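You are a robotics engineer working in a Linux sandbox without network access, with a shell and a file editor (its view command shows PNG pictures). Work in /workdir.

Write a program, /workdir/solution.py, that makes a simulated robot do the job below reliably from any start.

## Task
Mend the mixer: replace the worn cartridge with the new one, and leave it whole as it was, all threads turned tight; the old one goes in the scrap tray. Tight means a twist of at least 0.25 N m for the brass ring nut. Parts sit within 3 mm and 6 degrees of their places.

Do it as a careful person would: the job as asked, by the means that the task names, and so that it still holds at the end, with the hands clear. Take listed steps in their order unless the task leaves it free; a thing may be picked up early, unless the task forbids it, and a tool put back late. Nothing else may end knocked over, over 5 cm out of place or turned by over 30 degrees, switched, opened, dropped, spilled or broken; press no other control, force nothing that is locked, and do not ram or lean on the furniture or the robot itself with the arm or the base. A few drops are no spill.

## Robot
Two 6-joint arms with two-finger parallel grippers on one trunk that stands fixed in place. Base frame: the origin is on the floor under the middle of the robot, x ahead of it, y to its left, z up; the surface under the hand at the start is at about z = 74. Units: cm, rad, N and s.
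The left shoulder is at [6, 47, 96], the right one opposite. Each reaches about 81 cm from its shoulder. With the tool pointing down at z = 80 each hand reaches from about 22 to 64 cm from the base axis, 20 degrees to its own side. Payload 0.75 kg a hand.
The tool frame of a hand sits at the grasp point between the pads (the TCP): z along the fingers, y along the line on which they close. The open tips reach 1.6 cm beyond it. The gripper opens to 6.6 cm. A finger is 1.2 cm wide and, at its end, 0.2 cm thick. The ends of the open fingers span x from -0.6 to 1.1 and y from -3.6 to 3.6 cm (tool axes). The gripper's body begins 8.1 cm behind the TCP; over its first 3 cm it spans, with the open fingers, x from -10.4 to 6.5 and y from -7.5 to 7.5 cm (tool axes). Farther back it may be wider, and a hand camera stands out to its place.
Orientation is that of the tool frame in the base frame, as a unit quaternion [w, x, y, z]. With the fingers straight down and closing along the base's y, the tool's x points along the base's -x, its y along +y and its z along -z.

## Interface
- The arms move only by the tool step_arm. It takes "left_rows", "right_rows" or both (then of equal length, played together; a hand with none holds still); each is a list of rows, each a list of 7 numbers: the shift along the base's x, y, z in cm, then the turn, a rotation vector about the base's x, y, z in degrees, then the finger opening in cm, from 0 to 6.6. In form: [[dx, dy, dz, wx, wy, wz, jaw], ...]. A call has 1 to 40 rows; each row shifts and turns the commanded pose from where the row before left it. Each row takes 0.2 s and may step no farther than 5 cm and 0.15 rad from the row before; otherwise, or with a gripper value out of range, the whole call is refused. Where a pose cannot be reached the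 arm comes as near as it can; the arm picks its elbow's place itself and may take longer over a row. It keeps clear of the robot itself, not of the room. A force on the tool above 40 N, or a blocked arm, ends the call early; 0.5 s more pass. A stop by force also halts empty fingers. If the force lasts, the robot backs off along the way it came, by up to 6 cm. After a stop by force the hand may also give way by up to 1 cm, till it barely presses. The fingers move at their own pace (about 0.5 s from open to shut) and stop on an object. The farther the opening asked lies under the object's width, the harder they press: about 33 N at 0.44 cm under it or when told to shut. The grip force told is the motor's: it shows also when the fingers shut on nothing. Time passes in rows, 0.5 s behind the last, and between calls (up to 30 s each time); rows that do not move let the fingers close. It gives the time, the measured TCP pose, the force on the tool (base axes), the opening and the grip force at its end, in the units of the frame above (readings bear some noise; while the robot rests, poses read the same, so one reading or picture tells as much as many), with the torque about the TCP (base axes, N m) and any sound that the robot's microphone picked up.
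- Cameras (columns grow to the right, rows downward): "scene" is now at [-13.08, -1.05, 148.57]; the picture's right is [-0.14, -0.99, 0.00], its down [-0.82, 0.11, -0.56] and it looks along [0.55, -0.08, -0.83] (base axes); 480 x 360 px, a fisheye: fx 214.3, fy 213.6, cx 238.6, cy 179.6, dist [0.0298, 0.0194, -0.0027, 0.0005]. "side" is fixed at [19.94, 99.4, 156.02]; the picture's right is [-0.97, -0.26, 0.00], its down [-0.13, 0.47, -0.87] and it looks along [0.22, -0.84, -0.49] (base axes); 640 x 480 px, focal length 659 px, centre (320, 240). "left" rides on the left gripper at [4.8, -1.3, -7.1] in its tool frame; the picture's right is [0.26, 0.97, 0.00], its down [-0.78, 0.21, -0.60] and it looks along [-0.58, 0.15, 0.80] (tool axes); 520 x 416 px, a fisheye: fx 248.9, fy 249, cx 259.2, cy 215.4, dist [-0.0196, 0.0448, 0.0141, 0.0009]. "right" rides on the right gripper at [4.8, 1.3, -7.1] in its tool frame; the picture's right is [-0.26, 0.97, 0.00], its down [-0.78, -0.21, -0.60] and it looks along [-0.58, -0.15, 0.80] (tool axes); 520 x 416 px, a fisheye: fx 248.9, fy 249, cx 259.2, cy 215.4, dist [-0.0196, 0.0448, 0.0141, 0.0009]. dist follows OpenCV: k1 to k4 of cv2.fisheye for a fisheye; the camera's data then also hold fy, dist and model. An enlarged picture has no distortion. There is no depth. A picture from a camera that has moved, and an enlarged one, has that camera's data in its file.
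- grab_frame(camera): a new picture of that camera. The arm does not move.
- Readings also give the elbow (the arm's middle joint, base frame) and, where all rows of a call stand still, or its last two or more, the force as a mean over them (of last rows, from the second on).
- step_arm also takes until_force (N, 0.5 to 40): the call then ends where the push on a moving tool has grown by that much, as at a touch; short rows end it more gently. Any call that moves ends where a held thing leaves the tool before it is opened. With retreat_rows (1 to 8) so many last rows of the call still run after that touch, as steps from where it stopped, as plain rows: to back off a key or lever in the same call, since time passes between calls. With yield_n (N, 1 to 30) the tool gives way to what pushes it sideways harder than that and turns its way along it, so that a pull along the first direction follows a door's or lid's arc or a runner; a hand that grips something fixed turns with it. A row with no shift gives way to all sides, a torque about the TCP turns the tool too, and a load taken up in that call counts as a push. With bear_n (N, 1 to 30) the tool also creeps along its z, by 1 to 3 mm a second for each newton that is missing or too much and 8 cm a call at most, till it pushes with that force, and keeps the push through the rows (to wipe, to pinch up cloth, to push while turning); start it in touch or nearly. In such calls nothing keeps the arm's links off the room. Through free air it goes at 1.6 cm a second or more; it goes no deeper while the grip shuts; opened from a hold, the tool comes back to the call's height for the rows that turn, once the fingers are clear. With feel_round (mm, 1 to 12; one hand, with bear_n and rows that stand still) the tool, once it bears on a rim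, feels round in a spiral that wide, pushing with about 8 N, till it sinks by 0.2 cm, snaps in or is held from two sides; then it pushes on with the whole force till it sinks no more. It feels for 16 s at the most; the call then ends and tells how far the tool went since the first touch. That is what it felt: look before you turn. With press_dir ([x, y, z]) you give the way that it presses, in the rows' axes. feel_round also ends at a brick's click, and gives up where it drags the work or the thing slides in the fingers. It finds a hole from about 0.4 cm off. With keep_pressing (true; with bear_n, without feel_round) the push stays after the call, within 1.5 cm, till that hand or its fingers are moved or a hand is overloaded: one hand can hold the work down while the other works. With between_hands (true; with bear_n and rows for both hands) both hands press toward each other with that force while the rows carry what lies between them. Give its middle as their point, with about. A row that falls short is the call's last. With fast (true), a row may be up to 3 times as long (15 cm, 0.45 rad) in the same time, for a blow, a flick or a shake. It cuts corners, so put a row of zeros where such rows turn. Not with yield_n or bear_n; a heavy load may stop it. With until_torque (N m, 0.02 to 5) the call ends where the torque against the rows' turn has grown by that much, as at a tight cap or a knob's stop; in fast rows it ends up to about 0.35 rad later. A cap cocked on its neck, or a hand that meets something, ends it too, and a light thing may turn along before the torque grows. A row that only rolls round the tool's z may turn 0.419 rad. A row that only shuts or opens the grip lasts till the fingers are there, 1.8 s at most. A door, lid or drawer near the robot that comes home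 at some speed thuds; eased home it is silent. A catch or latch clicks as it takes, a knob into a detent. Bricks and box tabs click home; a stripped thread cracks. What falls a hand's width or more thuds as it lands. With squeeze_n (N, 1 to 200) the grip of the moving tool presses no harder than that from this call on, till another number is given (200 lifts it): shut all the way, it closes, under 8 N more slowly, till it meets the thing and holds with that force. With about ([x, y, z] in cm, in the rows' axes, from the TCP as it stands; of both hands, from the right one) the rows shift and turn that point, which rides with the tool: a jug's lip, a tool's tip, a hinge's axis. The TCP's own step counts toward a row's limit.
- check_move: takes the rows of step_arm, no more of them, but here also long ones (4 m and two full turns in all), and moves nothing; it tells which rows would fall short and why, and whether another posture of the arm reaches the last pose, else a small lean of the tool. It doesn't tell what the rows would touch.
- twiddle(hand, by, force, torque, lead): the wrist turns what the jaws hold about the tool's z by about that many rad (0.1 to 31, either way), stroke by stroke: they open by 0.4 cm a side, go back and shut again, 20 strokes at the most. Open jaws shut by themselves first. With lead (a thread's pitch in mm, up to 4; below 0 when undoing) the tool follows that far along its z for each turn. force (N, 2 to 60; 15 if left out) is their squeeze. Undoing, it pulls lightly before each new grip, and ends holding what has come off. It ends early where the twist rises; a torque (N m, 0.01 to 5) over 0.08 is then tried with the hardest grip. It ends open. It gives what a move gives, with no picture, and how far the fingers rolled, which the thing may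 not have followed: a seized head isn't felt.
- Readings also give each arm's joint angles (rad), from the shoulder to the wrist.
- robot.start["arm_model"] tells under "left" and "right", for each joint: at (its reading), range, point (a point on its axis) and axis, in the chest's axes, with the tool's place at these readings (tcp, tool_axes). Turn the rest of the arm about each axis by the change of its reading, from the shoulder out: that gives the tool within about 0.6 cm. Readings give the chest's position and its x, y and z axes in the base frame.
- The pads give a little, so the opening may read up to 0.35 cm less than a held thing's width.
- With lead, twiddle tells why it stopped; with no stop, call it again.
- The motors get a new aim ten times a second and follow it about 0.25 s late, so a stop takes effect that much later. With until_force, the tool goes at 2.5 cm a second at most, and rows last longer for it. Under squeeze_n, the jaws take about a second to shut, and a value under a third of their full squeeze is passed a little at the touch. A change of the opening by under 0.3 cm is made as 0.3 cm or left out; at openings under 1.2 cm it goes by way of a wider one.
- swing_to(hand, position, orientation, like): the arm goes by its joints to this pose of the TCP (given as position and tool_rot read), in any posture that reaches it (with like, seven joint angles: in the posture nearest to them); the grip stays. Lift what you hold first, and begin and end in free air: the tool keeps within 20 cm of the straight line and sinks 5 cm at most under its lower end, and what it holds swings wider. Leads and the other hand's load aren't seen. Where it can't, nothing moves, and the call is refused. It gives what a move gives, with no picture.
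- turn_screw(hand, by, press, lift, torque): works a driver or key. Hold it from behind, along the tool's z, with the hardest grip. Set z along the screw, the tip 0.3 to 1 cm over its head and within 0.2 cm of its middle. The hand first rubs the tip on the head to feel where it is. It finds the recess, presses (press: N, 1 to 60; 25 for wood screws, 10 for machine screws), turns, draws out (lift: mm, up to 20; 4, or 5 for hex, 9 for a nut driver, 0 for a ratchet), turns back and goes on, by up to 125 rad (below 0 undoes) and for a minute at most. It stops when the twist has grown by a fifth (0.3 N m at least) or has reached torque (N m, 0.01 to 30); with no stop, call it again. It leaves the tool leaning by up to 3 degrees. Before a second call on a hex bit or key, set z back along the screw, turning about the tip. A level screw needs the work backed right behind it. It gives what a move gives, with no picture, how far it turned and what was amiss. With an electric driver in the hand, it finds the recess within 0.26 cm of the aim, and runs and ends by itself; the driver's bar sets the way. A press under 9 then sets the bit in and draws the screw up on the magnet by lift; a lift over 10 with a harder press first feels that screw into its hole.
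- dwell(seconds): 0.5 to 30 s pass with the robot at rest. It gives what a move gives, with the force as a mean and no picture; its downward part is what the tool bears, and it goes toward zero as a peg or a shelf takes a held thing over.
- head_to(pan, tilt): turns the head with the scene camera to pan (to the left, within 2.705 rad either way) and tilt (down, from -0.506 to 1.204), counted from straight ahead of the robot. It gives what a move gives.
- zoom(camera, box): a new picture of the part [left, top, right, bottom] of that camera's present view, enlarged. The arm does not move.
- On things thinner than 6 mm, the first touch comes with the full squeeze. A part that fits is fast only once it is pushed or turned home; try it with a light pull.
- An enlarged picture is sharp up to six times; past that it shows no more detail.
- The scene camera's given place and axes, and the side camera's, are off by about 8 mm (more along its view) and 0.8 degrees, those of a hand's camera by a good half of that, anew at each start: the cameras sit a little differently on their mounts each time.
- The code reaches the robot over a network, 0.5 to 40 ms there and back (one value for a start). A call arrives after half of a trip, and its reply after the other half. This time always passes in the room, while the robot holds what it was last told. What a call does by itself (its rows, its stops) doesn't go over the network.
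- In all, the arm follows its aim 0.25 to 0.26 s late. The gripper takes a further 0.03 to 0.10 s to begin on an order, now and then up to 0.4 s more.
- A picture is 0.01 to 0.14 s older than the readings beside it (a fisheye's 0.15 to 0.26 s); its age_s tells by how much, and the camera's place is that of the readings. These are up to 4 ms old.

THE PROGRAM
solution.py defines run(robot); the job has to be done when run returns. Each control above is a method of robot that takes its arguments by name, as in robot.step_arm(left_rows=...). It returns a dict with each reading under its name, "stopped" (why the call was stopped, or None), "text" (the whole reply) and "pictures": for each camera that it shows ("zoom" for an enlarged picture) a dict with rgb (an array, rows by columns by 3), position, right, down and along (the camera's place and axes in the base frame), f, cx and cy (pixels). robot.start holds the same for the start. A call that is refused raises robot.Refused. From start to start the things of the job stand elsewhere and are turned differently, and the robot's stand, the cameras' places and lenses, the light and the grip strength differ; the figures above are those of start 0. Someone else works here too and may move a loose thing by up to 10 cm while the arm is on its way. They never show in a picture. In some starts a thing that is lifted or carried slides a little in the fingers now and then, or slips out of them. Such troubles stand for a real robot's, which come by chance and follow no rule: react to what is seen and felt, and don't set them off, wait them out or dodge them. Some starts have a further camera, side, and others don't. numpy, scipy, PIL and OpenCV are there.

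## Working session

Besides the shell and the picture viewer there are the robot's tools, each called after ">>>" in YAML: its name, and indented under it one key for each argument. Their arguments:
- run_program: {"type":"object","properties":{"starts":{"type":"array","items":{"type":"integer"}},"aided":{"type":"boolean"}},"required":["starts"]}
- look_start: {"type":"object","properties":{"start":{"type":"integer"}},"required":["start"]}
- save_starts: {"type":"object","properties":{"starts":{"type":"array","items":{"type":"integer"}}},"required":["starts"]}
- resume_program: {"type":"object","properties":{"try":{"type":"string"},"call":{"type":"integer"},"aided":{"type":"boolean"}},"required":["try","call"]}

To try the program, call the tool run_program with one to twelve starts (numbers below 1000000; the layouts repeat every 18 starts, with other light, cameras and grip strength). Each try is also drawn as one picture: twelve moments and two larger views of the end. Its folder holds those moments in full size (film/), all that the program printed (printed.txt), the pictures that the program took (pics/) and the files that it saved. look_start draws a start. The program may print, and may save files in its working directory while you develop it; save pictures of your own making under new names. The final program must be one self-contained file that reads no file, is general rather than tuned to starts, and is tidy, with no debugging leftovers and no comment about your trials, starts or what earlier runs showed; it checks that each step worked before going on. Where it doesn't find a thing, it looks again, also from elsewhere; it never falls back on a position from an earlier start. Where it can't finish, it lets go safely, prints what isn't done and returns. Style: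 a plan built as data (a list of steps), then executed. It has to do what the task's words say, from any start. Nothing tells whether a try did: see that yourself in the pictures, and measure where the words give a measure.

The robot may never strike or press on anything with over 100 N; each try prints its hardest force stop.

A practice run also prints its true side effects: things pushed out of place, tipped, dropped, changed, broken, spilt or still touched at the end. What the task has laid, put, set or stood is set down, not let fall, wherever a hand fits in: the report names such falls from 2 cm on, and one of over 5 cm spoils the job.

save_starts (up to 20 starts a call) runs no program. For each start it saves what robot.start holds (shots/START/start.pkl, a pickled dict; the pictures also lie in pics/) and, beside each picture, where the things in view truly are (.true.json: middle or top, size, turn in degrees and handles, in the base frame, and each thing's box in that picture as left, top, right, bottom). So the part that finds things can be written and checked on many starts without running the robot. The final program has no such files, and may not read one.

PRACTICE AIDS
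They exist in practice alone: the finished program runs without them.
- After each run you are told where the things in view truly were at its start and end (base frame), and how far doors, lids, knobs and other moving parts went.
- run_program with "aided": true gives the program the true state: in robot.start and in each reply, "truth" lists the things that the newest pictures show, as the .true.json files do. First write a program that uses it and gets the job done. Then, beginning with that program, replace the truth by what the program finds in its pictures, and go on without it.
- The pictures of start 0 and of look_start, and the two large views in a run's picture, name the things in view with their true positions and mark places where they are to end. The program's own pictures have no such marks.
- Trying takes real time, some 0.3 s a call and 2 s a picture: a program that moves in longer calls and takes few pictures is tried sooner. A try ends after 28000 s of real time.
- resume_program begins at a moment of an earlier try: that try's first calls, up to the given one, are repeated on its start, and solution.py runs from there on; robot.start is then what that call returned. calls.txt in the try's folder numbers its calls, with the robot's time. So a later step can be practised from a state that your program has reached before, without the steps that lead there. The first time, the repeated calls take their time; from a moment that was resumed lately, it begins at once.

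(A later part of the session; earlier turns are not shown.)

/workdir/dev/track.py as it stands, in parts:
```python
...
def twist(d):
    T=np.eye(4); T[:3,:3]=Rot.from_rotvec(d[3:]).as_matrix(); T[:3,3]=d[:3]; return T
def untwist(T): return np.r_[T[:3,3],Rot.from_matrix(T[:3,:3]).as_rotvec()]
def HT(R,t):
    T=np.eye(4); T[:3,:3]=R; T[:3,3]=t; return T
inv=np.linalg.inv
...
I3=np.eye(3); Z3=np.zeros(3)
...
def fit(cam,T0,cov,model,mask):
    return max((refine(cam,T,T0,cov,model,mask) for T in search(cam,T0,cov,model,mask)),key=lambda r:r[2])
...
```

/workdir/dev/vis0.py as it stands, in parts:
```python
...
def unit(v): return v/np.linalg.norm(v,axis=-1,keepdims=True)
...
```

View /tmp/m.png

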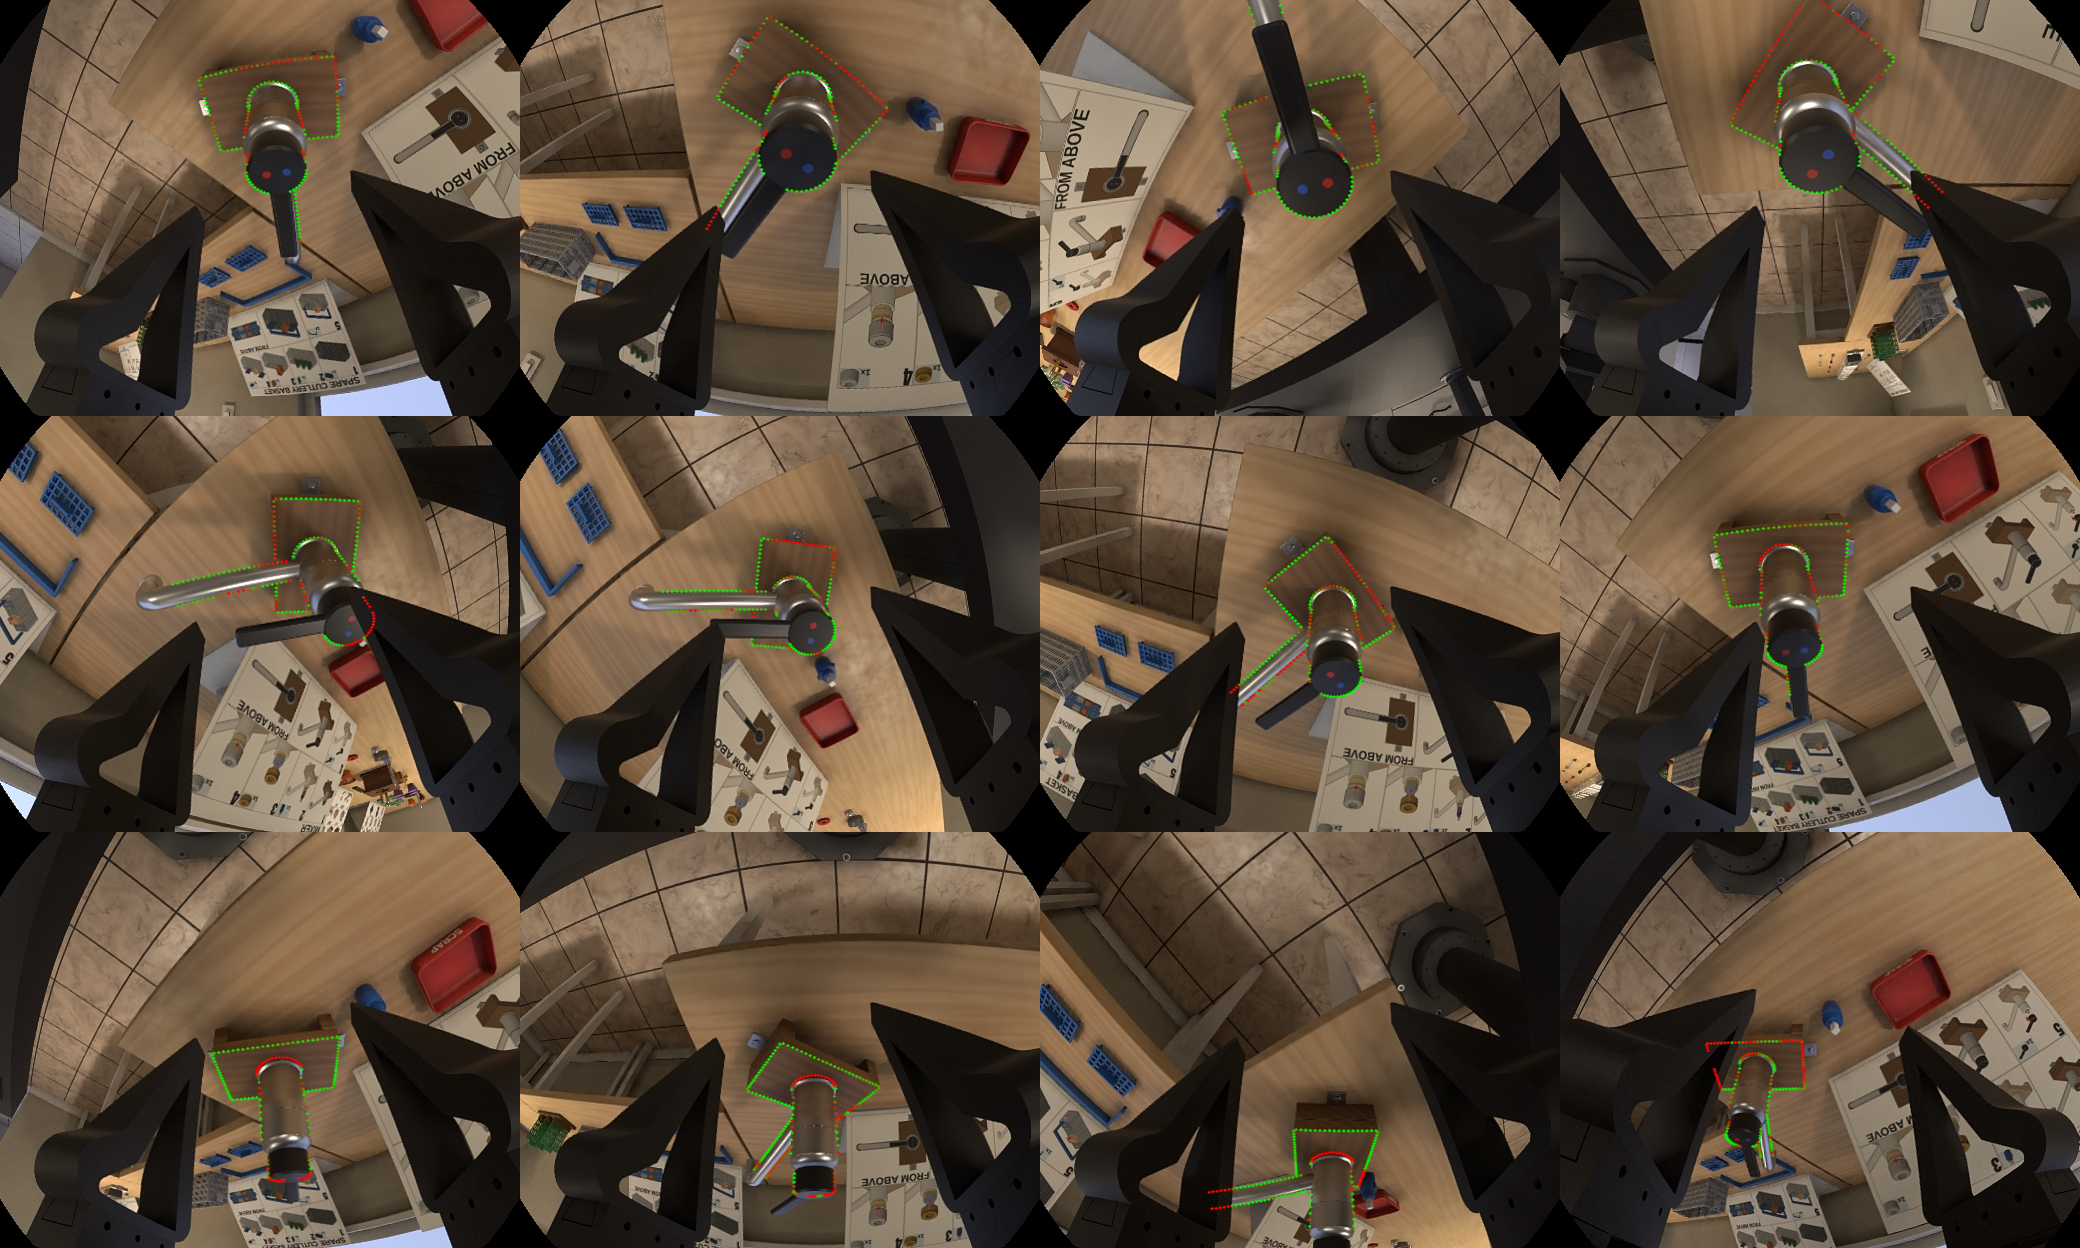

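```bash
cd /workdir; python3 dev/cal1.py runs/006_start1 runs/006_start8 runs/006_start3 > /tmp/cal.txt; awk '{print $1,$4,$5}' /tmp/cal.txt | tr '\n' ' ' | cut -c1-2500; cat > dev/kin.py <<'EOF'
from track import *
def qR(q): return Rot.from_quat([q[1],q[2],q[3],q[0]]).as_matrix()
class Kin:
    def __init__(s,start,h):
        m=start['arm_model'][h]; ix=[0,1,3,4,5,6]; c=np.array(start['chest position'])
        s.ix=ix; s.at=np.array(m['at'])[ix]; s.pt=np.array(m['point'])[ix]+c; s.ax=unit(np.array(m['axis'])[ix]); s.rng=np.array(m['range'])[ix]
        U,_,V=np.linalg.svd(np.array(m['tool_axes']).T); s.T0=HT(U@V,np.array(m['tcp'])+c)
    def fk(s,q):
        T=np.eye(4); P=[];A=[]
        for d,p,a in zip(q-s.at,s.pt,s.ax):
            P.append(T[:3,:3]@p+T[:3,3]); A.append(T[:3,:3]@a); R=Rot.from_rotvec(a*d).as_matrix(); T=T@HT(R,p-R@p)
        T=T@s.T0; P,A=np.array(P),np.array(A)
        return T,np.r_[np.cross(A,T[:3,3]-P).T,A.T],P,A
    def ik(s,T,q):
        for i in range(20):
            F,J,_,_=s.fk(q); e=np.r_[T[:3,3]-F[:3,3],Rot.from_matrix(T[:3,:3]@F[:3,:3].T).as_rotvec()]
            if abs(e).max()<1e-6: break
            q=q+np.linalg.solve(J,e)
        return q
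EOF
cat > dev/cal2.py <<'EOF'
import sys,pickle; sys.path.insert(0,'/workdir/dev')
from kin import *
np.set_printoptions(precision=2,suppress=True,linewidth=170)
def load(run,h='right'):
    st=pickle.load(open(run+'/start.pkl','rb')); K=Kin(st,h)
    D=[d for d in pickle.load(open(run+'/cal.pkl','rb')) if d['h']==h and d['sc']>55]
    for d in D:
        d['q']=np.array(d['read'][h+'_joint angles'])[K.ix]; d['T']=HT(qR(d['read'][h+'_tool_rot']),d['read'][h+'_position'])
    X=[untwist(inv(d['T'])@d['C']) for d in D]; X0=twist(np.mean(X,0))
    for d in D: d['T']=d['C']@inv(X0); d['q']=K.ik(d['T'],d['q'])
    return K,D,X0
def torques(K,q):
    T,J,P,A=K.fk(q); pts=[(P[1]+P[2])/2,(P[2]+P[4])/2,P[4]+(T[:3,3]-P[4])*0.4]; ms=[0.8,0.7,0.9]; first=[1,2,4]; tau=np.zeros(6)
    for p,m,f in zip(pts,ms,first):
        for j in range(f+1): tau[j]+=np.cross(p-P[j],[0,0,-m*9.81/100])@A[j]
    return tau
if __name__=='__main__':
  for run in sys.argv[1:]:
    K,D,X0=load(run)
    print(run,len(D),'fk-vs-read',np.abs([untwist(inv(d['T'])@K.fk(np.array(d['read']['right_joint angles'])[K.ix])[0]) for d in D]).max(0))
    for d in D: d['tau']=torques(K,d['q'])
    for name,sd in(('off+cam',[.1]*6+[1]*3+[.02]*3+[1e-6]*6+[1e-6]*6),('+base',[.1]*6+[1]*3+[.02]*3+[2]*3+[.03]*3+[1e-6]*6),('+sag',[.1]*6+[1]*3+[.02]*3+[1e-6]*6+[.03]*6),('all',[.1]*6+[1]*3+[.02]*3+[2]*3+[.03]*3+[.03]*6)):
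        sd=np.array(sd)
        def errs(x): return np.array([untwist(inv(d['Ct']@inv(X0@twist(x[6:12])))@twist(np.zeros(6))@HT(I3,[6,-47,96])@twist(x[12:18])@HT(I3,[-6,47,-96])@K.fk(d['q']+x[:6]+x[18:]*d['tau'])[0]) for d in D])
        def res(z): return np.r_[(errs(z*sd)/([.1]*3+[.006]*3)).ravel(),z]
        x=least_squares(res,np.zeros(24),loss='soft_l1').x*sd; e=errs(x)
        print(f' {name:8s} rms',e[:,:3].std(0),np.degrees(e[:,3:].std(0)),'off',np.degrees(x[:6]),'cam',x[6:9],np.degrees(x[9:12]),'base',x[12:15],np.degrees(x[15:18]),'sag',np.degrees(x[18:]))
EOF
python3 dev/cal2.py runs/006_start{9,1,8,3}
```

```text
v00 93.2/159 [-0.38 v01 108.1/159 [-0.33 v02 107.5/159 [-0.35 v03 95.8/160 [-0.83 v04 99.1/175 [-1.12 v05 94.5/159 [-1.08 v06 77.3/122 [-0.67 v07 101.6/177 [-1.17 v08 108.9/158 [-0.37 v09 79.9/176 [0.01 v10 107.4/159 [-0.33 v11 83.6/158 [-0.59 v12 99.4/168 [-1.1 v13 97.1/158 [-0.68 v14 83.9/156 [-0.59 v15 90.8/164 [-0.99 v16 88.6/161 [-1.07 v17 69.0/160 [-0.18 v18 102.5/180 [-1.13 v19 90.7/161 [-0.18 v20 92.9/153 [-0.96 v21 92.7/155 [-0.5 v22 99.0/159 [-0.24 v23 87.3/149 [-0.49 v24 89.5/144 [-0.52 v25 77.8/116 [-0.38 v26 83.1/128 [-0.95 v27 106.4/179 [-1.13 v28 103.7/183 [-1.41 v29 100.8/158 [-1.22 v30 103.3/176 [-0.73 v31 105.2/181 [-2.04 v32 108.6/174 [0.11 v33 121.9/182 [0.22 v34 100.7/150 [0.18 v35 105.9/172 [0.1 v36 111.6/185 [0.19 v37 106.9/173 [ v38 109.1/184 [-0.09 v39 122.7/186 [0.12 v40 85.8/124 [0.26 v00 89.9/158 [ v01 98.3/159 [ v02 100.3/160 [ v03 101.3/159 [ v04 89.0/148 [-0.05 v05 112.7/172 [-0.62 v06 79.5/122 [-0.99 v07 96.2/162 [-0.06 v08 95.4/158 [0.34 v09 81.8/176 [-0.04 v10 97.4/157 [ v11 83.8/159 [0.15 v12 82.6/162 [ v13 74.9/142 [0.3 v14 77.4/155 [ v15 99.4/165 [-0.5 v16 92.0/159 [ v17 66.3/160 [-0.04 v18 101.9/179 [ v19 84.4/162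 [0.33 v20 83.1/155 [-0.28 v21 84.5/155 [0.16 v22 91.7/161 [0.34 v23 84.6/147 [ v24 85.6/144 [-0.53 v25 70.8/117 [-0.06 v26 94.6/151 [-0.02 v27 105.5/179 [0.1 v28 86.3/183 [-0.11 v29 76.5/159 [ v30 101.5/176 [0.6 v31 95.8/181 [0.67 v32 91.9/168 [-0.55 v33 99.9/182 [-0.38 v34 87.8/157 [-0.41 v35 76.0/170 [-0.19 v36 95.7/184 [-0.59 v37 88.4/163 [-0.53 v38 95.8/183 [ v39 111.7/186 [-0.33 v40 78.0/144 [-0.48 v00 77.3/159 [-0.33 v01 85.0/157 [-0.21 v02 77.5/146 [-0.27 v03 88.5/158 [-0.17 v04 102.0/175 [-0.07 v05 94.2/159 [ v06 79.2/128 [ v07 99.0/182 [-0.06 v08 83.5/156 [-0.16 v09 81.1/170 [-0.05 v10 76.5/157 [-0.22 v11 94.1/164 [-0.14 v12 87.6/169 [-0.06 v13 91.6/160 [-0.31 v14 57.6/141 [-0.3 v15 88.4/164 [-0.89 v16 92.0/180 [-0.27 v17 65.8/160 [-0.16 v18 94.4/179 [-0.32 v19 69.0/142 [-0.39 v20 74.4/154 [-0.12 v21 88.6/154 [-0.24 v22 75.8/155 [-0.4 v23 79.8/149 [ v24 79.4/144 [-0.52 v25 69.8/117 [ v26 79.4/126 [-0.19 v27 105.5/182 [-0.12 v28 97.2/179 [-0.29 v29 86.4/150 [-0.09 v30 101.2/168 [ v31 98.2/180 [-0.07 v32 96.0/170 [-0.35 v33 93.7/171 [-0.28 v34 95.8/150 [-0.42 v35 84.8/170 [-0.02 v36 95.1/184 [-0.07 v37 99.0/166 [-0.41 v38 98.7/184 [-0.06 v39 106.6/186 [-0.16 v40 83.9/144 [-0.2 
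runs/006_start9 32 fk-vs-read [0.15 0.13 0.08 0.   0.   0.  ]
 off+cam  rms [0.15 0.22 0.35] [0.92 0.31 0.28] off [ 3.02  0.95 -1.04 -7.71  0.85 -0.98] cam [-0.61 -0.89 -0.53] [-0.62  0.07 -0.46] base [-0.  0. -0.] [-0. -0.  0.] sag [ 0. -0. -0.  0. -0.  0.]
 +base    rms [0.14 0.2  0.36] [0.9  0.29 0.24] off [ 2.34  0.09 -0.16 -7.24  0.86 -1.53] cam [-0.71 -1.08 -0.28] [-0.57  0.16 -0.37] base [0.16 0.51 0.02] [-0.45 -0.4   0.2 ] sag [-0.  0. -0.  0. -0.  0.]
 +sag     rms [0.15 0.19 0.33] [0.84 0.29 0.28] off [ 3.02  0.81  0.62 -7.68  0.99 -1.06] cam [-0.63 -0.9  -0.5 ] [-0.66  0.04 -0.39] base [0. 0. 0.] [-0. -0. -0.] sag [-0.    0.03 -0.52  0.51 -0.98  0.  ]
 all      rms [0.13 0.18 0.33] [0.81 0.27 0.24] off [ 2.36 -0.72  1.5  -7.27  1.17 -1.61] cam [-0.71 -1.06 -0.29] [-0.57  0.14 -0.29] base [ 0.2   0.54 -0.18] [-0.36 -0.45  0.2 ] sag [ 0.    0.11 -0.52  1.18 -0.94  0.  ]
runs/006_start1 32 fk-vs-read [0.16 0.24 0.07 0.   0.   0.  ]
 off+cam  rms [0.2  0.34 0.59] [1.06 0.52 0.36] off [-0.99 -1.61  1.36  4.33 -1.73 -1.29] cam [ 0.45 -0.62  0.22] [0.33 0.08 0.3 ] base [-0. -0. -0.] [0. 0. 0.] sag [-0.  0.  0.  0.  0.  0.]
 +base    rms [0.17 0.29 0.63] [1.06 0.49 0.35] off [-1.4  -0.39  0.14  4.04 -2.11 -1.96] cam [ 0.54 -0.32 -0.07] [ 0.3  -0.09  0.33] base [-0.94 -0.23  0.24] [-0.03  0.44 -0.12] sag [-0. -0.  0.  0.  0.  0.]
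 +sag     rms [0.19 0.3  0.52] [0.92 0.57 0.37] off [-1.   -1.81 -2.64  4.33 -1.92 -1.32] cam [ 0.47 -0.62  0.21] [0.36 0.04 0.28] base [-0. -0. -0.] [ 0.  0. -0.] sag [0.   0.   1.2  0.89 0.88 0.  ]
 all      rms [0.16 0.27 0.53] [0.89 0.45 0.4 ] off [-1.4   1.84 -3.56  4.25 -2.89 -2.03] cam [ 0.54 -0.55  0.2 ] [ 0.27 -0.06  0.33] base [-0.99 -0.49  1.18] [-0.17  0.33 -0.12] sag [-0.   -0.22  1.07  0.68  0.26  0.  ]
runs/006_start8 32 fk-vs-read [0.18 0.15 0.29 0.01 0.   0.  ]
 off+cam  rms [0.24 0.26 0.42] [0.62 0.56 0.27] off [ 1.99 -1.55  1.43 -2.46 -2.94  6.72] cam [ 0.46 -0.05  0.84] [-0.55 -0.35  0.09] base [-0. -0. -0.] [0. 0. 0.] sag [-0.  0.  0.  0.  0.  0.]
 +base    rms [0.21 0.2  0.4 ] [0.63 0.54 0.25] off [ 1.04  0.24 -0.25 -2.65 -3.35  5.75] cam [0.47 0.25 0.61] [-0.54 -0.47  0.16] base [-1.21 -0.1   0.48] [-0.02  0.29  0.09] sag [ 0. -0.  0.  0.  0.  0.]
 +sag     rms [0.25 0.23 0.39] [0.53 0.58 0.27] off [ 2.   -1.49 -1.46 -2.45 -3.09  6.85] cam [ 0.46 -0.02  0.81] [-0.53 -0.29 -0.02] base [-0. -0. -0.] [0. 0. 0.] sag [ 0.   -0.02  0.87  0.84  0.76  0.  ]
 all      rms [0.21 0.18 0.34] [0.53 0.52 0.27] off [ 0.99  2.26 -2.45 -2.47 -4.08  5.77] cam [0.46 0.06 0.85] [-0.52 -0.42  0.11] base [-1.33 -0.25  1.33] [-0.07  0.07  0.09] sag [ 0.   -0.19  0.68  0.67  0.32  0.  ]
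runs/006_start3 32 fk-vs-read [0.16 0.16 0.07 0.   0.   0.  ]
 off+cam  rms [0.18 0.18 0.28] [0.36 0.67 0.33] off [-1.47  1.1  -1.7   2.67  3.02 -2.49] cam [-0.21 -0.21 -0.07] [-0.31  0.32 -0.02] base [0. 0. 0.] [0. 0. 0.] sag [ 0. -0. -0. -0. -0.  0.]
 +base    rms [0.18 0.09 0.27] [0.36 0.65 0.33] off [-0.57  0.22 -0.87  2.58  3.2  -1.57] cam [-0.18 -0.67  0.41] [-0.37  0.4  -0.04] base [ 0.9  -0.29  0.24] [ 0.17  0.09 -0.05] sag [ 0. -0. -0.  0. -0.  0.]
 +sag     rms [0.17 0.17 0.27] [0.31 0.62 0.33] off [-1.48  1.65  0.17  2.69  3.1  -2.46] cam [-0.22 -0.21 -0.09] [-0.39  0.36 -0.02] base [ 0.  0. -0.] [0. 0. 0.] sag [ 0.   -0.05 -0.58 -0.83 -1.46  0.  ]
 all      rms [0.17 0.09 0.26] [0.32 0.61 0.33] off [-0.53  0.1   0.82  2.57  3.5  -1.55] cam [-0.17 -0.64  0.37] [-0.41  0.38  0.01] base [ 0.86 -0.36  0.12] [ 0.07  0.24 -0.05] sag [ 0.    0.02 -0.62  0.25 -0.18  0.  ]
```

```bash
cd /workdir; cat > dev/cal3.py <<'EOF'
from cal2 import *
for run in sys.argv[1:]:
    K,D,X0=load(run)
    sd=np.array([.1]*6+[1]*3+[.02]*3)
    def errs(x,D): return np.array([untwist(inv(d['Ct']@inv(X0@twist(x[6:12])))@K.fk(d['q']+x[:6])[0]) for d in D])
    x=least_squares(lambda z:np.r_[(errs(z*sd,D[:11])/([.1]*3+[.006]*3)).ravel(),z],np.zeros(12),loss='soft_l1').x*sd
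    print(run,x[6:9],np.degrees(x[9:12]),np.degrees(x[:6]))
    for d in D:
        T=d['Ct']@inv(X0@twist(x[6:12])); q=K.ik(T,d['q'])
        print(d['name'][-7:-4],np.degrees(d['q']).round().astype(int),'dq',np.degrees(q-d['q']).round(1),'dp',T[:3,3]-d['T'][:3,3],'dR',np.degrees(Rot.from_matrix(T[:3,:3]@d['T'][:3,:3].T).as_rotvec()).round(1),torques(K,d['q'])[1:5].round(1))
EOF
cd dev; python3 cal3.py ../runs/006_start{9,1}
```

```text
../runs/006_start9 [-0.69 -0.6  -0.92] [-0.55 -0.06 -0.03] [ 3.    1.25 -0.71 -7.84  0.28 -1.36]
v00 [40 30 59  0 92 75] dq [ 2.9  1.4 -1.  -7.6  0.5 -1.5] dp [ 0.33  0.13 -0.53] dR [-6.4 -4.3  4.2] [ 7.6  3.7  0.  -0. ]
v01 [36 32 60  0 88 71] dq [ 3.   1.2 -0.6 -7.8  0.2 -1.4] dp [ 0.25  0.11 -0.5 ] dR [-6.7 -4.1  4.7] [7.8 3.7 0.  0. ]
v02 [36 32 58  0 91 71] dq [ 3.   1.2 -0.6 -7.9  0.2 -1.4] dp [ 0.25  0.13 -0.55] dR [-6.7 -4.1  4.4] [ 7.8  3.7  0.  -0. ]
v03 [36 32 60  1 88 26] dq [ 3.1  1.2 -0.6 -7.9  0.2 -1.3] dp [ 0.2   0.12 -0.58] dR [-6.8 -4.1  4.7] [ 7.8  3.7 -0.  -0. ]
v04 [ 36  32  60   1  88 -19] dq [ 3.   1.2 -0.7 -7.9  0.2 -1.2] dp [ 0.25  0.1  -0.57] dR [-6.7 -4.1  4.5] [ 7.8  3.7 -0.  -0. ]
v05 [ 36  32  60   1  88 -64] dq [ 3.   1.2 -0.7 -7.8  0.2 -1.3] dp [ 0.24  0.1  -0.58] dR [-6.7 -4.   4.7] [ 7.8  3.7 -0.  -0. ]
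v06 [  36   32   60    1   88 -104] dq [ 3.   1.3 -0.9 -7.9  0.4 -1.4] dp [ 0.25  0.1  -0.58] dR [-6.8 -4.   4.7] [ 7.8  3.7 -0.  -0. ]
v07 [ 36  33  55  -1  93 -19] dq [ 3.   1.4 -0.9 -7.9  0.4 -1.2] dp [ 0.25  0.16 -0.5 ] dR [-6.8 -4.   4. ] [ 7.8  3.7  0.  -0. ]
v08 [37 33 60 -1 88 72] dq [ 3.   1.2 -0.7 -7.9  0.3 -1.4] dp [ 0.25  0.11 -0.5 ] dR [-6.7 -4.1  4.8] [ 7.8  3.7  0.  -0. ]
v09 [ 37  33  60  -2  89 117] dq [ 3.   1.3 -0.5 -7.9  0.2 -1.4] dp [ 0.25  0.1  -0.58] dR [-6.8 -4.1  4.7] [ 7.8  3.7  0.  -0. ]
v10 [36 32 60  2 89 71] dq [ 3.   1.2 -0.6 -7.9  0.2 -1.4] dp [ 0.19  0.11 -0.63] dR [-6.7 -4.1  4.7] [ 7.8  3.7 -0.  -0. ]
v11 [ 43  40  32  -4 110  29] dq [ 3.2  2.  -2.3 -8.   1.4 -1.5] dp [-0.05  0.42 -0.33] dR [-6.2 -4.3  1.9] [ 8.1  3.5  0.  -0. ]
v12 [ 24  25  67   8  87 -38] dq [ 3.1  0.7 -0.1 -7.8 -0.1 -1.6] dp [ 0.07 -0.11 -0.71] dR [-7.2 -3.1  4.9] [ 7.2  3.7 -0.1  0. ]
v13 [ 44  33  47 -12 106  57] dq [ 3.   1.4 -1.1 -7.8  0.8 -1.7] dp [0.2  0.29 0.07] dR [-6.3 -4.2  3.1] [ 7.7  3.5  0.1 -0.1]
v14 [ 41  34  54   9 105  79] dq [ 3.2  0.9 -0.1 -7.9 -0.2 -1.2] dp [ 0.05  0.03 -0.96] dR [-6.  -4.7  4.2] [ 7.8  3.5 -0.1 -0.2]
v15 [ 30  46  24   2 125 -46] dq [ 3.1 -0.4  2.8 -7.2 -0.7 -0.5] dp [-0.51  0.33 -0.81] dR [-6.6 -2.   1.3] [ 8.3  3.3 -0.  -0.2]
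v16 [38 29 64 10 97 25] dq [ 3.4  0.9 -0.2 -7.9 -0.  -1. ] dp [-0.03 -0.03 -0.91] dR [-6.3 -4.4  4.8] [ 7.4  3.5 -0.1 -0.1]
v17 [ 39  29  55   8 102 104] dq [ 3.   0.9  0.1 -7.6 -0.4 -1.4] dp [ 0.18 -0.   -0.99] dR [-5.9 -4.5  3.6] [ 7.5  3.6 -0.1 -0.1]
v18 [36 20 76  6 92 11] dq [ 3.4  0.6  0.4 -7.9 -0.4 -1. ] dp [ 0.13 -0.2  -0.71] dR [-6.4 -4.3  5.2] [ 6.6  3.6 -0.1 -0.1]
v19 [ 43  52  11  -2 125  76] dq [-1257.   -483.9  1069.   -187.3   357.6 -1081.1] dp [-1.1  -0.38 -1.54] dR [-8.4 -1.   1.5] [ 8.6  3.2  0.  -0.1]
v20 [43 29 63  7 83 83] dq [ 3.2  1.7 -2.8 -8.4  0.6 -1.2] dp [ 0.56  0.62 -0.18] dR [-5.6 -6.4  4.7] [ 7.6  3.7 -0.1  0.1]
v21 [43 21 75  4 72 68] dq [ 3.3  1.4 -0.7 -8.4 -0.  -0.8] dp [ 0.17  0.31 -0.87] dR [-6.6 -5.4  5.1] [ 7.   3.8 -0.1  0.1]
v22 [ 49  49  18  -9 119  80] dq [ 3.   0.4  3.9 -7.6 -0.6 -1. ] dp [-0.51 -0.   -1.61] dR [-7.5 -2.9  1.4] [ 8.5  3.3  0.1 -0.1]
v23 [57 27 65  0 90 92] dq [ 2.8  2.2 -1.4 -8.1  0.4 -1.2] dp [ 0.69  0.23 -0.92] dR [-5.3 -6.2  4.2] [ 7.3  3.7  0.  -0. ]
v24 [57 26 78  0 74 92] dq [ 2.5  1.8 -1.3 -7.6  0.6 -1.7] dp [ 0.64  0.1  -0.65] dR [-4.8 -5.7  6.1] [ 7.2  3.6 -0.   0. ]
v25 [57 32 84  0 62 92] dq [ 2.4  1.6 -1.2 -7.6  0.5 -1.9] dp [ 0.46  0.07 -0.69] dR [-4.5 -5.2  7.6] [ 7.4  3.3 -0.   0. ]
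v26 [ 52  19 112   0  51  52] dq [ 2.7  1.4 -0.7 -7.8  0.5 -1.7] dp [ 0.36 -0.1  -0.51] dR [-4.5 -4.   9.4] [ 5.8  2.8 -0.  -0. ]
v27 [ 54   7 109   0  64  54] dq [ 2.6  1.4 -1.1 -7.2  1.  -2. ] dp [ 0.68 -0.09 -0.27] dR [-4.8 -4.6  7.7] [ 5.2  3.3 -0.  -0. ]
v28 [ 33  -2 119   2  63  -8] dq [ 3.8  1.3  0.5 -8.5 -1.5  0.3] dp [ 0.47 -0.28 -0.86] dR [-6.3 -4.   7.6] [ 4.2  3.3 -0.  -0. ]
v29 [ 34   9 124   0  47  -6] dq [ 3.4  1.8 -0.7 -8.7 -0.4  0.2] dp [ 0.47  0.03 -0.67] dR [-5.6 -3.   9.1] [ 4.7  2.7 -0.   0. ]
v30 [ 16  -1 126   0  57 -44] dq [ 3.4  1.2 -0.  -7.8 -0.4 -0.6] dp [ 0.3  -0.4  -0.49] dR [-6.3 -1.2  8.5] [ 4.1  3.  -0.  -0. ]
v31 [ 31 -28 128  -1  80 -10] dq [ 3.2  1.6  0.5 -7.7 -1.6 -1.4] dp [ 1.23 -0.92 -0.66] dR [-6.7 -3.5  6.1] [1.9 3.6 0.  0. ]
../runs/006_start1 [ 0.5  -0.57  0.17] [ 0.19  0.12 -0.03] [-1.07 -2.11  2.54  4.37 -2.62 -1.17]
v00 [56 31 56 -1 93 91] dq [-1.1 -2.2  2.7  4.5 -2.7 -1.2] dp [-0.52  0.27  0.56] dR [4.4 2.4 0.2] [ 7.7  3.7  0.  -0. ]
v01 [53 32 60  0 88 88] dq [-1.1 -2.1  2.6  4.4 -2.6 -1.3] dp [-0.48  0.28  0.58] dR [ 4.4  2.  -0.1] [7.8 3.7 0.  0. ]
v02 [52 32 59  0 90 87] dq [-1.1 -2.2  2.8  4.4 -2.8 -1.2] dp [-0.48  0.27  0.55] dR [ 4.5  2.  -0.1] [ 7.8  3.7 -0.  -0. ]
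v03 [52 32 61  1 88 42] dq [-1.  -2.1  2.5  4.3 -2.7 -1.1] dp [-0.47  0.33  0.6 ] dR [ 4.5  1.9 -0.3] [ 7.8  3.7 -0.  -0. ]
v04 [52 32 60  1 88 -3] dq [-1.  -2.1  2.5  4.3 -2.6 -1. ] dp [-0.47  0.32  0.63] dR [ 4.4  1.9 -0.3] [ 7.8  3.7 -0.  -0. ]
v05 [ 52  32  60   1  88 -48] dq [-1.  -2.1  2.4  4.3 -2.5 -1.1] dp [-0.5   0.32  0.68] dR [ 4.4  2.  -0.2] [ 7.8  3.7 -0.  -0. ]
v06 [ 52  32  60   1  88 -88] dq [-1.2 -2.1  2.3  4.5 -2.4 -1.3] dp [-0.43  0.3   0.7 ] dR [ 4.5  2.1 -0.2] [ 7.8  3.7 -0.  -0. ]
v07 [52 32 57 -1 92 -3] dq [-1.  -2.2  2.6  4.3 -2.5 -1. ] dp [-0.53  0.3   0.61] dR [ 4.4  2.1 -0. ] [ 7.8  3.7  0.  -0. ]
v08 [53 32 62 -1 87 87] dq [-1.  -2.1  2.6  4.3 -2.7 -1.1] dp [-0.51  0.3   0.55] dR [ 4.4  2.  -0.2] [ 7.8  3.7  0.  -0. ]
v09 [ 53  32  62  -1  87 133] dq [-1.  -2.1  2.6  4.4 -2.7 -1.3] dp [-0.53  0.32  0.57] dR [ 4.5  2.1 -0.1] [ 7.8  3.7  0.  -0. ]
v10 [52 32 62  1 87 87] dq [-1.1 -2.1  2.6  4.4 -2.7 -1.2] dp [-0.47  0.31  0.59] dR [ 4.5  2.  -0.3] [ 7.7  3.7 -0.  -0. ]
v11 [ 58  53   8  -4 123  44] dq [-1.1 -0.8 -4.2  5.  -0.5  0. ] dp [-0.24  0.56  2.47] dR [6.9 0.7 1.6] [ 8.6  3.2  0.  -0.1]
v12 [ 42  19  75   8  84 -21] dq [-1.6 -2.1  2.5  4.7 -2.  -1.9] dp [-0.42  0.02  0.62] dR [ 4.7  1.5 -0.4] [ 6.7  3.7 -0.1  0. ]
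v13 [ 60  39  37 -12 113  72] dq [-0.8 -2.3  2.8  4.7 -2.4 -0.2] dp [-0.64  0.32  0.36] dR [3.9 2.8 0.9] [ 8.   3.4  0.1 -0.1]
v14 [ 57  36  51  12 103  96] dq [-0.9 -2.3  2.5  4.3 -2.3 -2.3] dp [-0.62  0.32  1.03] dR [4.7 2.4 1. ] [ 7.9  3.6 -0.1 -0.1]
v15 [ 44  42  32   6 123 -36] dq [-1.5 -3.   4.3  4.6 -3.2 -1.6] dp [-0.25  0.04  0.64] dR [5.1 1.9 0.8] [ 8.1  3.3 -0.1 -0.2]
v16 [55 30 62 11 95 42] dq [-0.8 -2.1  2.1  4.2 -2.3 -1. ] dp [-0.61  0.46  0.95] dR [ 4.5  2.1 -0.5] [ 7.6  3.6 -0.1 -0.1]
v17 [ 56  30  55  10  99 120] dq [-1.1 -2.5  3.2  4.5 -3.2 -1.5] dp [-0.51  0.27  0.73] dR [4.8 2.2 0. ] [ 7.6  3.6 -0.1 -0. ]
v18 [54 19 76  8 91 29] dq [-0.9 -1.7  1.5  4.3 -2.1 -1. ] dp [-0.58  0.54  0.74] dR [ 4.5  2.1 -0.7] [ 6.6  3.6 -0.1 -0.1]
v19 [ 58  54   9   2 129  93] dq [-0.9  0.6 -6.2  5.1  0.3  0.2] dp [-0.23  0.66  2.06] dR [6.9 0.9 1.4] [ 8.6  3.1 -0.  -0.1]
v20 [59 26 68  5 76 98] dq [-0.9 -2.   5.   4.3 -2.4 -1. ] dp [-1.15 -0.69 -0.85] dR [ 1.6  3.8 -0.6] [ 7.4  3.8 -0.1  0.1]
v21 [60 25 68  0 74 86] dq [-0.8 -1.8  1.6  4.2 -2.  -1. ] dp [-0.6   0.31  0.84] dR [ 3.9  2.4 -0.2] [7.4 3.8 0.  0.1]
v22 [ 63  52  14  -6 121  94] dq [-0.8 -5.5  5.   4.8 -5.2 -0. ] dp [-0.38  0.71  2.55] dR [7.  1.2 1.5] [ 8.7  3.3  0.1 -0.1]
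v23 [ 72  38  45  -1  98 107] dq [-1.1 -2.5  3.4  4.7 -3.1 -1. ] dp [-0.61  0.13  0.58] dR [3.6 3.8 0.3] [ 8.2  3.6  0.  -0. ]
v24 [ 72  37  60   0  82 108] dq [-1.  -2.2  2.8  4.6 -3.  -1.2] dp [-0.66  0.24  0.68] dR [ 3.8  3.5 -0.5] [8.1 3.7 0.  0. ]
v25 [ 72  41  68   0  70 107] dq [-1.1 -2.   2.4  4.9 -2.7 -1.5] dp [-0.53  0.32  0.73] dR [ 3.7  3.6 -1.3] [ 8.2  3.5 -0.   0. ]
v26 [ 71  24 101   1  55  71] dq [-0.9 -1.8  1.3  5.2 -1.7 -1.8] dp [-0.71  0.43  0.82] dR [ 3.5  3.2 -2.2] [ 6.5  3.  -0.  -0. ]
v27 [75 16 96  1 68 74] dq [-0.8 -1.5  0.6  5.  -1.2 -1.1] dp [-0.88  0.5   0.9 ] dR [ 3.3  3.8 -1.7] [ 6.2  3.4 -0.  -0. ]
v28 [ 59  -2 119   2  63  18] dq [-0.5 -1.4  0.1  4.4 -0.4 -0.1] dp [-0.83  0.76  0.85] dR [ 3.6  2.5 -2.3] [ 4.2  3.3 -0.   0. ]
v29 [ 59   9 123   0  47  18] dq [-0.4 -1.6  0.6  4.5 -0.7 -0.1] dp [-0.66  0.59  0.7 ] dR [ 3.2  2.  -3.3] [4.8 2.8 0.  0. ]
v30 [ 45  -8 132   0  56 -14] dq [-1.6 -0.6 -0.8  4.5  0.5 -2.5] dp [-0.08  0.74  0.67] dR [ 3.4  1.9 -1.6] [ 3.4  3.  -0.  -0. ]
v31 [ 68 -25 126  -1  80  28] dq [ 0.7 -0.9 -0.1  4.3 -1.1  1.2] dp [-1.46  0.98  0.43] dR [ 3.4  3.1 -1.3] [ 2.2  3.6  0.  -0. ]
```

```bash
cd /workdir
python3 - <<'EOF'
import cv2,numpy as np
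rows=[]
for s in (9,8):
    r=[]
    for j in ('6.6','3','0'):
        im=cv2.imread(f'runs/006_start{s}/j{j}.png')[130:330,120:440]; im=(255*(im/255.)**0.6).astype(np.uint8)
        r.append(cv2.resize(im,None,fx=2,fy=2,interpolation=cv2.INTER_CUBIC))
    rows.append(np.hstack(r))
r=[]
for j in ('6.6','3','0'):
    im=cv2.imread(f'runs/006_start1/jl{j}.png'); im=(255*(im/255.)**0.6).astype(np.uint8); r.append(cv2.resize(im,(640,512)))
rows.append(np.hstack(r))
cv2.imwrite('/tmp/m.png',np.vstack(rows))
EOF
```

```text
(no output)
```

View /tmp/m.png

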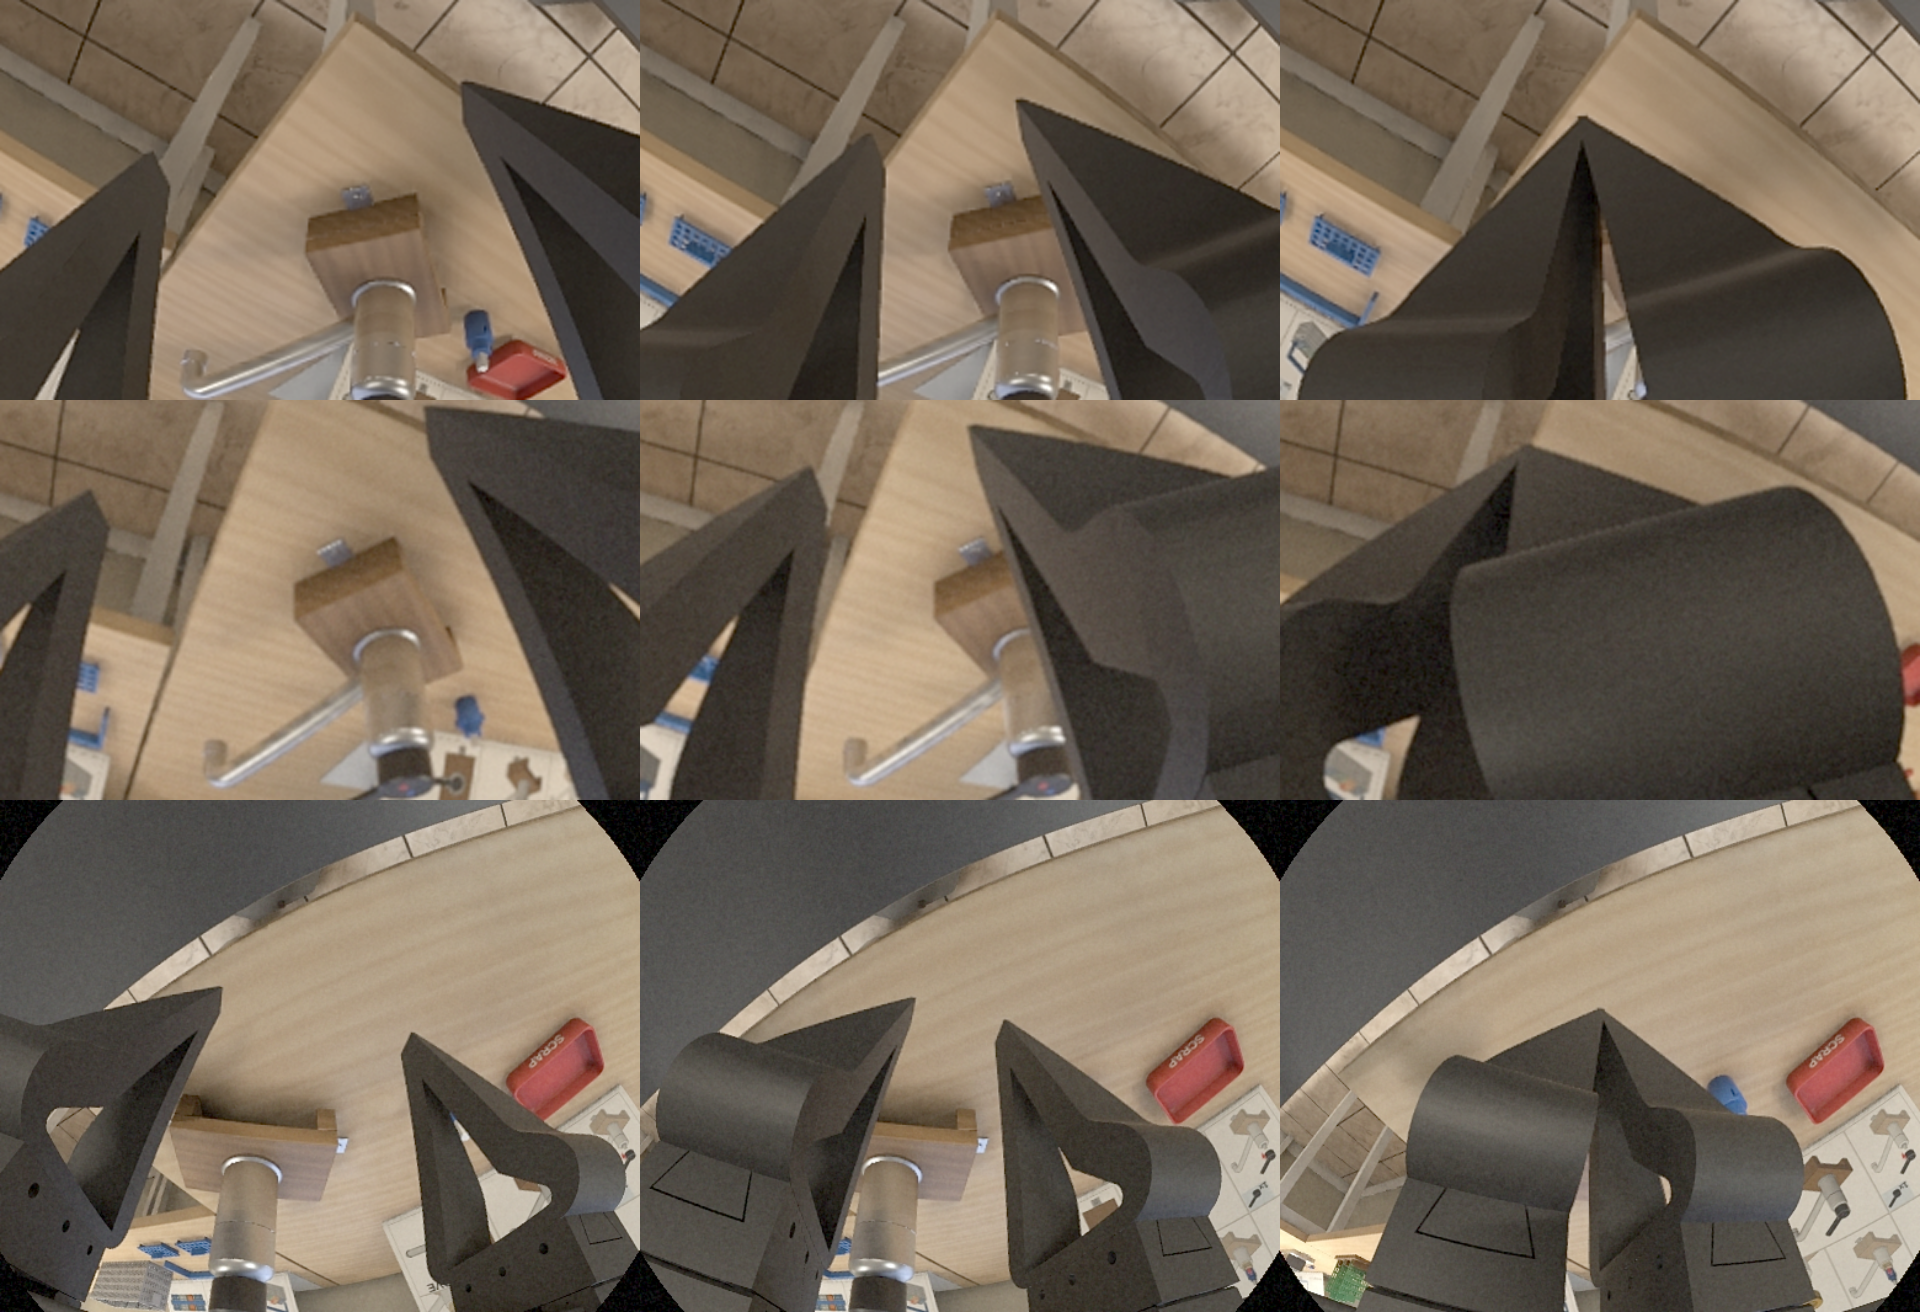

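```bash
cd /workdir; cat > dev/fing1.py <<'EOF'
from cal2 import *
import glob
def mount(run,h):
    K,D,X0=load(run,h); sd=np.array([.1]*6+[1]*3+[.008]*3); DD=D[:11] if h=='right' else D
    def errs(x,D): return np.array([untwist(inv(d['Ct']@inv(X0@twist(x[6:12])))@K.fk(d['q']+x[:6])[0]) for d in D])
    x=least_squares(lambda z:np.r_[(errs(z*sd,DD)/([.05]*3+[.003]*3)).ravel(),z],np.zeros(12),loss='soft_l1').x*sd
    return X0,X0@twist(x[6:12])
G=dict(ax=0.6,bx=-0.6,th=0.2,ox=0.25,oy=0.4,ix=0.25,iy=0.0,y0=0.0)
def fmodel(g,gap):
    def f(eye):
        E=[]
        for s in(1,-1):
            y=s*(gap/2+g['y0']); A=np.array([g['ax'],y+s*g['th'],1.6]); B=np.array([g['bx'],y,1.6]); A0=np.array([g['ax'],y,1.6])
            do=np.array([g['ox'],s*g['oy'],-1]); di=np.array([-g['ix'],s*g['iy'],-1])
            for P,T in(seg(A+.15*do,A+2.2*do,14),seg(B+5*di,B+.2*di,20),seg(B+(A0-B)*.15,A0+(B-A0)*.15,6)): E.append((P,s*T,'dark'))
        return E
    return f
if __name__=='__main__':
    X0,X=mount('../runs/006_start9','right'); print(X0,X)
    cam=Cam(pickle.load(open('../runs/006_start9/j6.6.pkl','rb'))['pic'])
    for s,pts in((-1,[(196,206),(204,223.5),(195,330)]),(1,[(351.5,171),(352,191),(405.5,330)])):
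        for uv in pts:
            d=X[:3,:3]@cam.ray(uv); print(s,X[:3,3]+d*(s*3.3-X[1,3])/d[1])
    n=[np.cross(X[:3,:3]@cam.ray(a),X[:3,:3]@cam.ray(b)) for a,b in(((196,206),(120,274)),((351.5,171),(440,196.5)))]
    d=np.cross(n[0]*[1,-1,1],n[1]); print('outer dir',d/-d[2])
    for s in(9,1,8,3): print(s,mount(f'../runs/006_start{s}','right')[1][:3,3])
EOF
cd dev; python3 fing1.py
```

```text
[[-0.26 -0.78 -0.58  4.72]
 [ 0.97 -0.21 -0.15  1.26]
 [ 0.   -0.6   0.8  -7.1 ]
 [ 0.    0.    0.    1.  ]] [[-0.26 -0.77 -0.58  5.9 ]
 [ 0.97 -0.2  -0.16  0.86]
 [ 0.   -0.6   0.8  -7.56]
 [ 0.    0.    0.    1.  ]]
-1 [ 0.78 -3.3   1.  ]
-1 [-0.17 -3.3   0.94]
-1 [-1.15 -3.3  -3.77]
1 [0.91 3.3  0.83]
1 [-0.11  3.3   0.94]
1 [-0.97  3.3  -4.98]
outer dir [-2.31  5.53 -1.  ]
9 [ 5.9   0.86 -7.56]
1 [ 4.99  1.96 -6.52]
8 [ 4.1   1.51 -6.56]
3 [ 5.11  1.12 -6.96]
```

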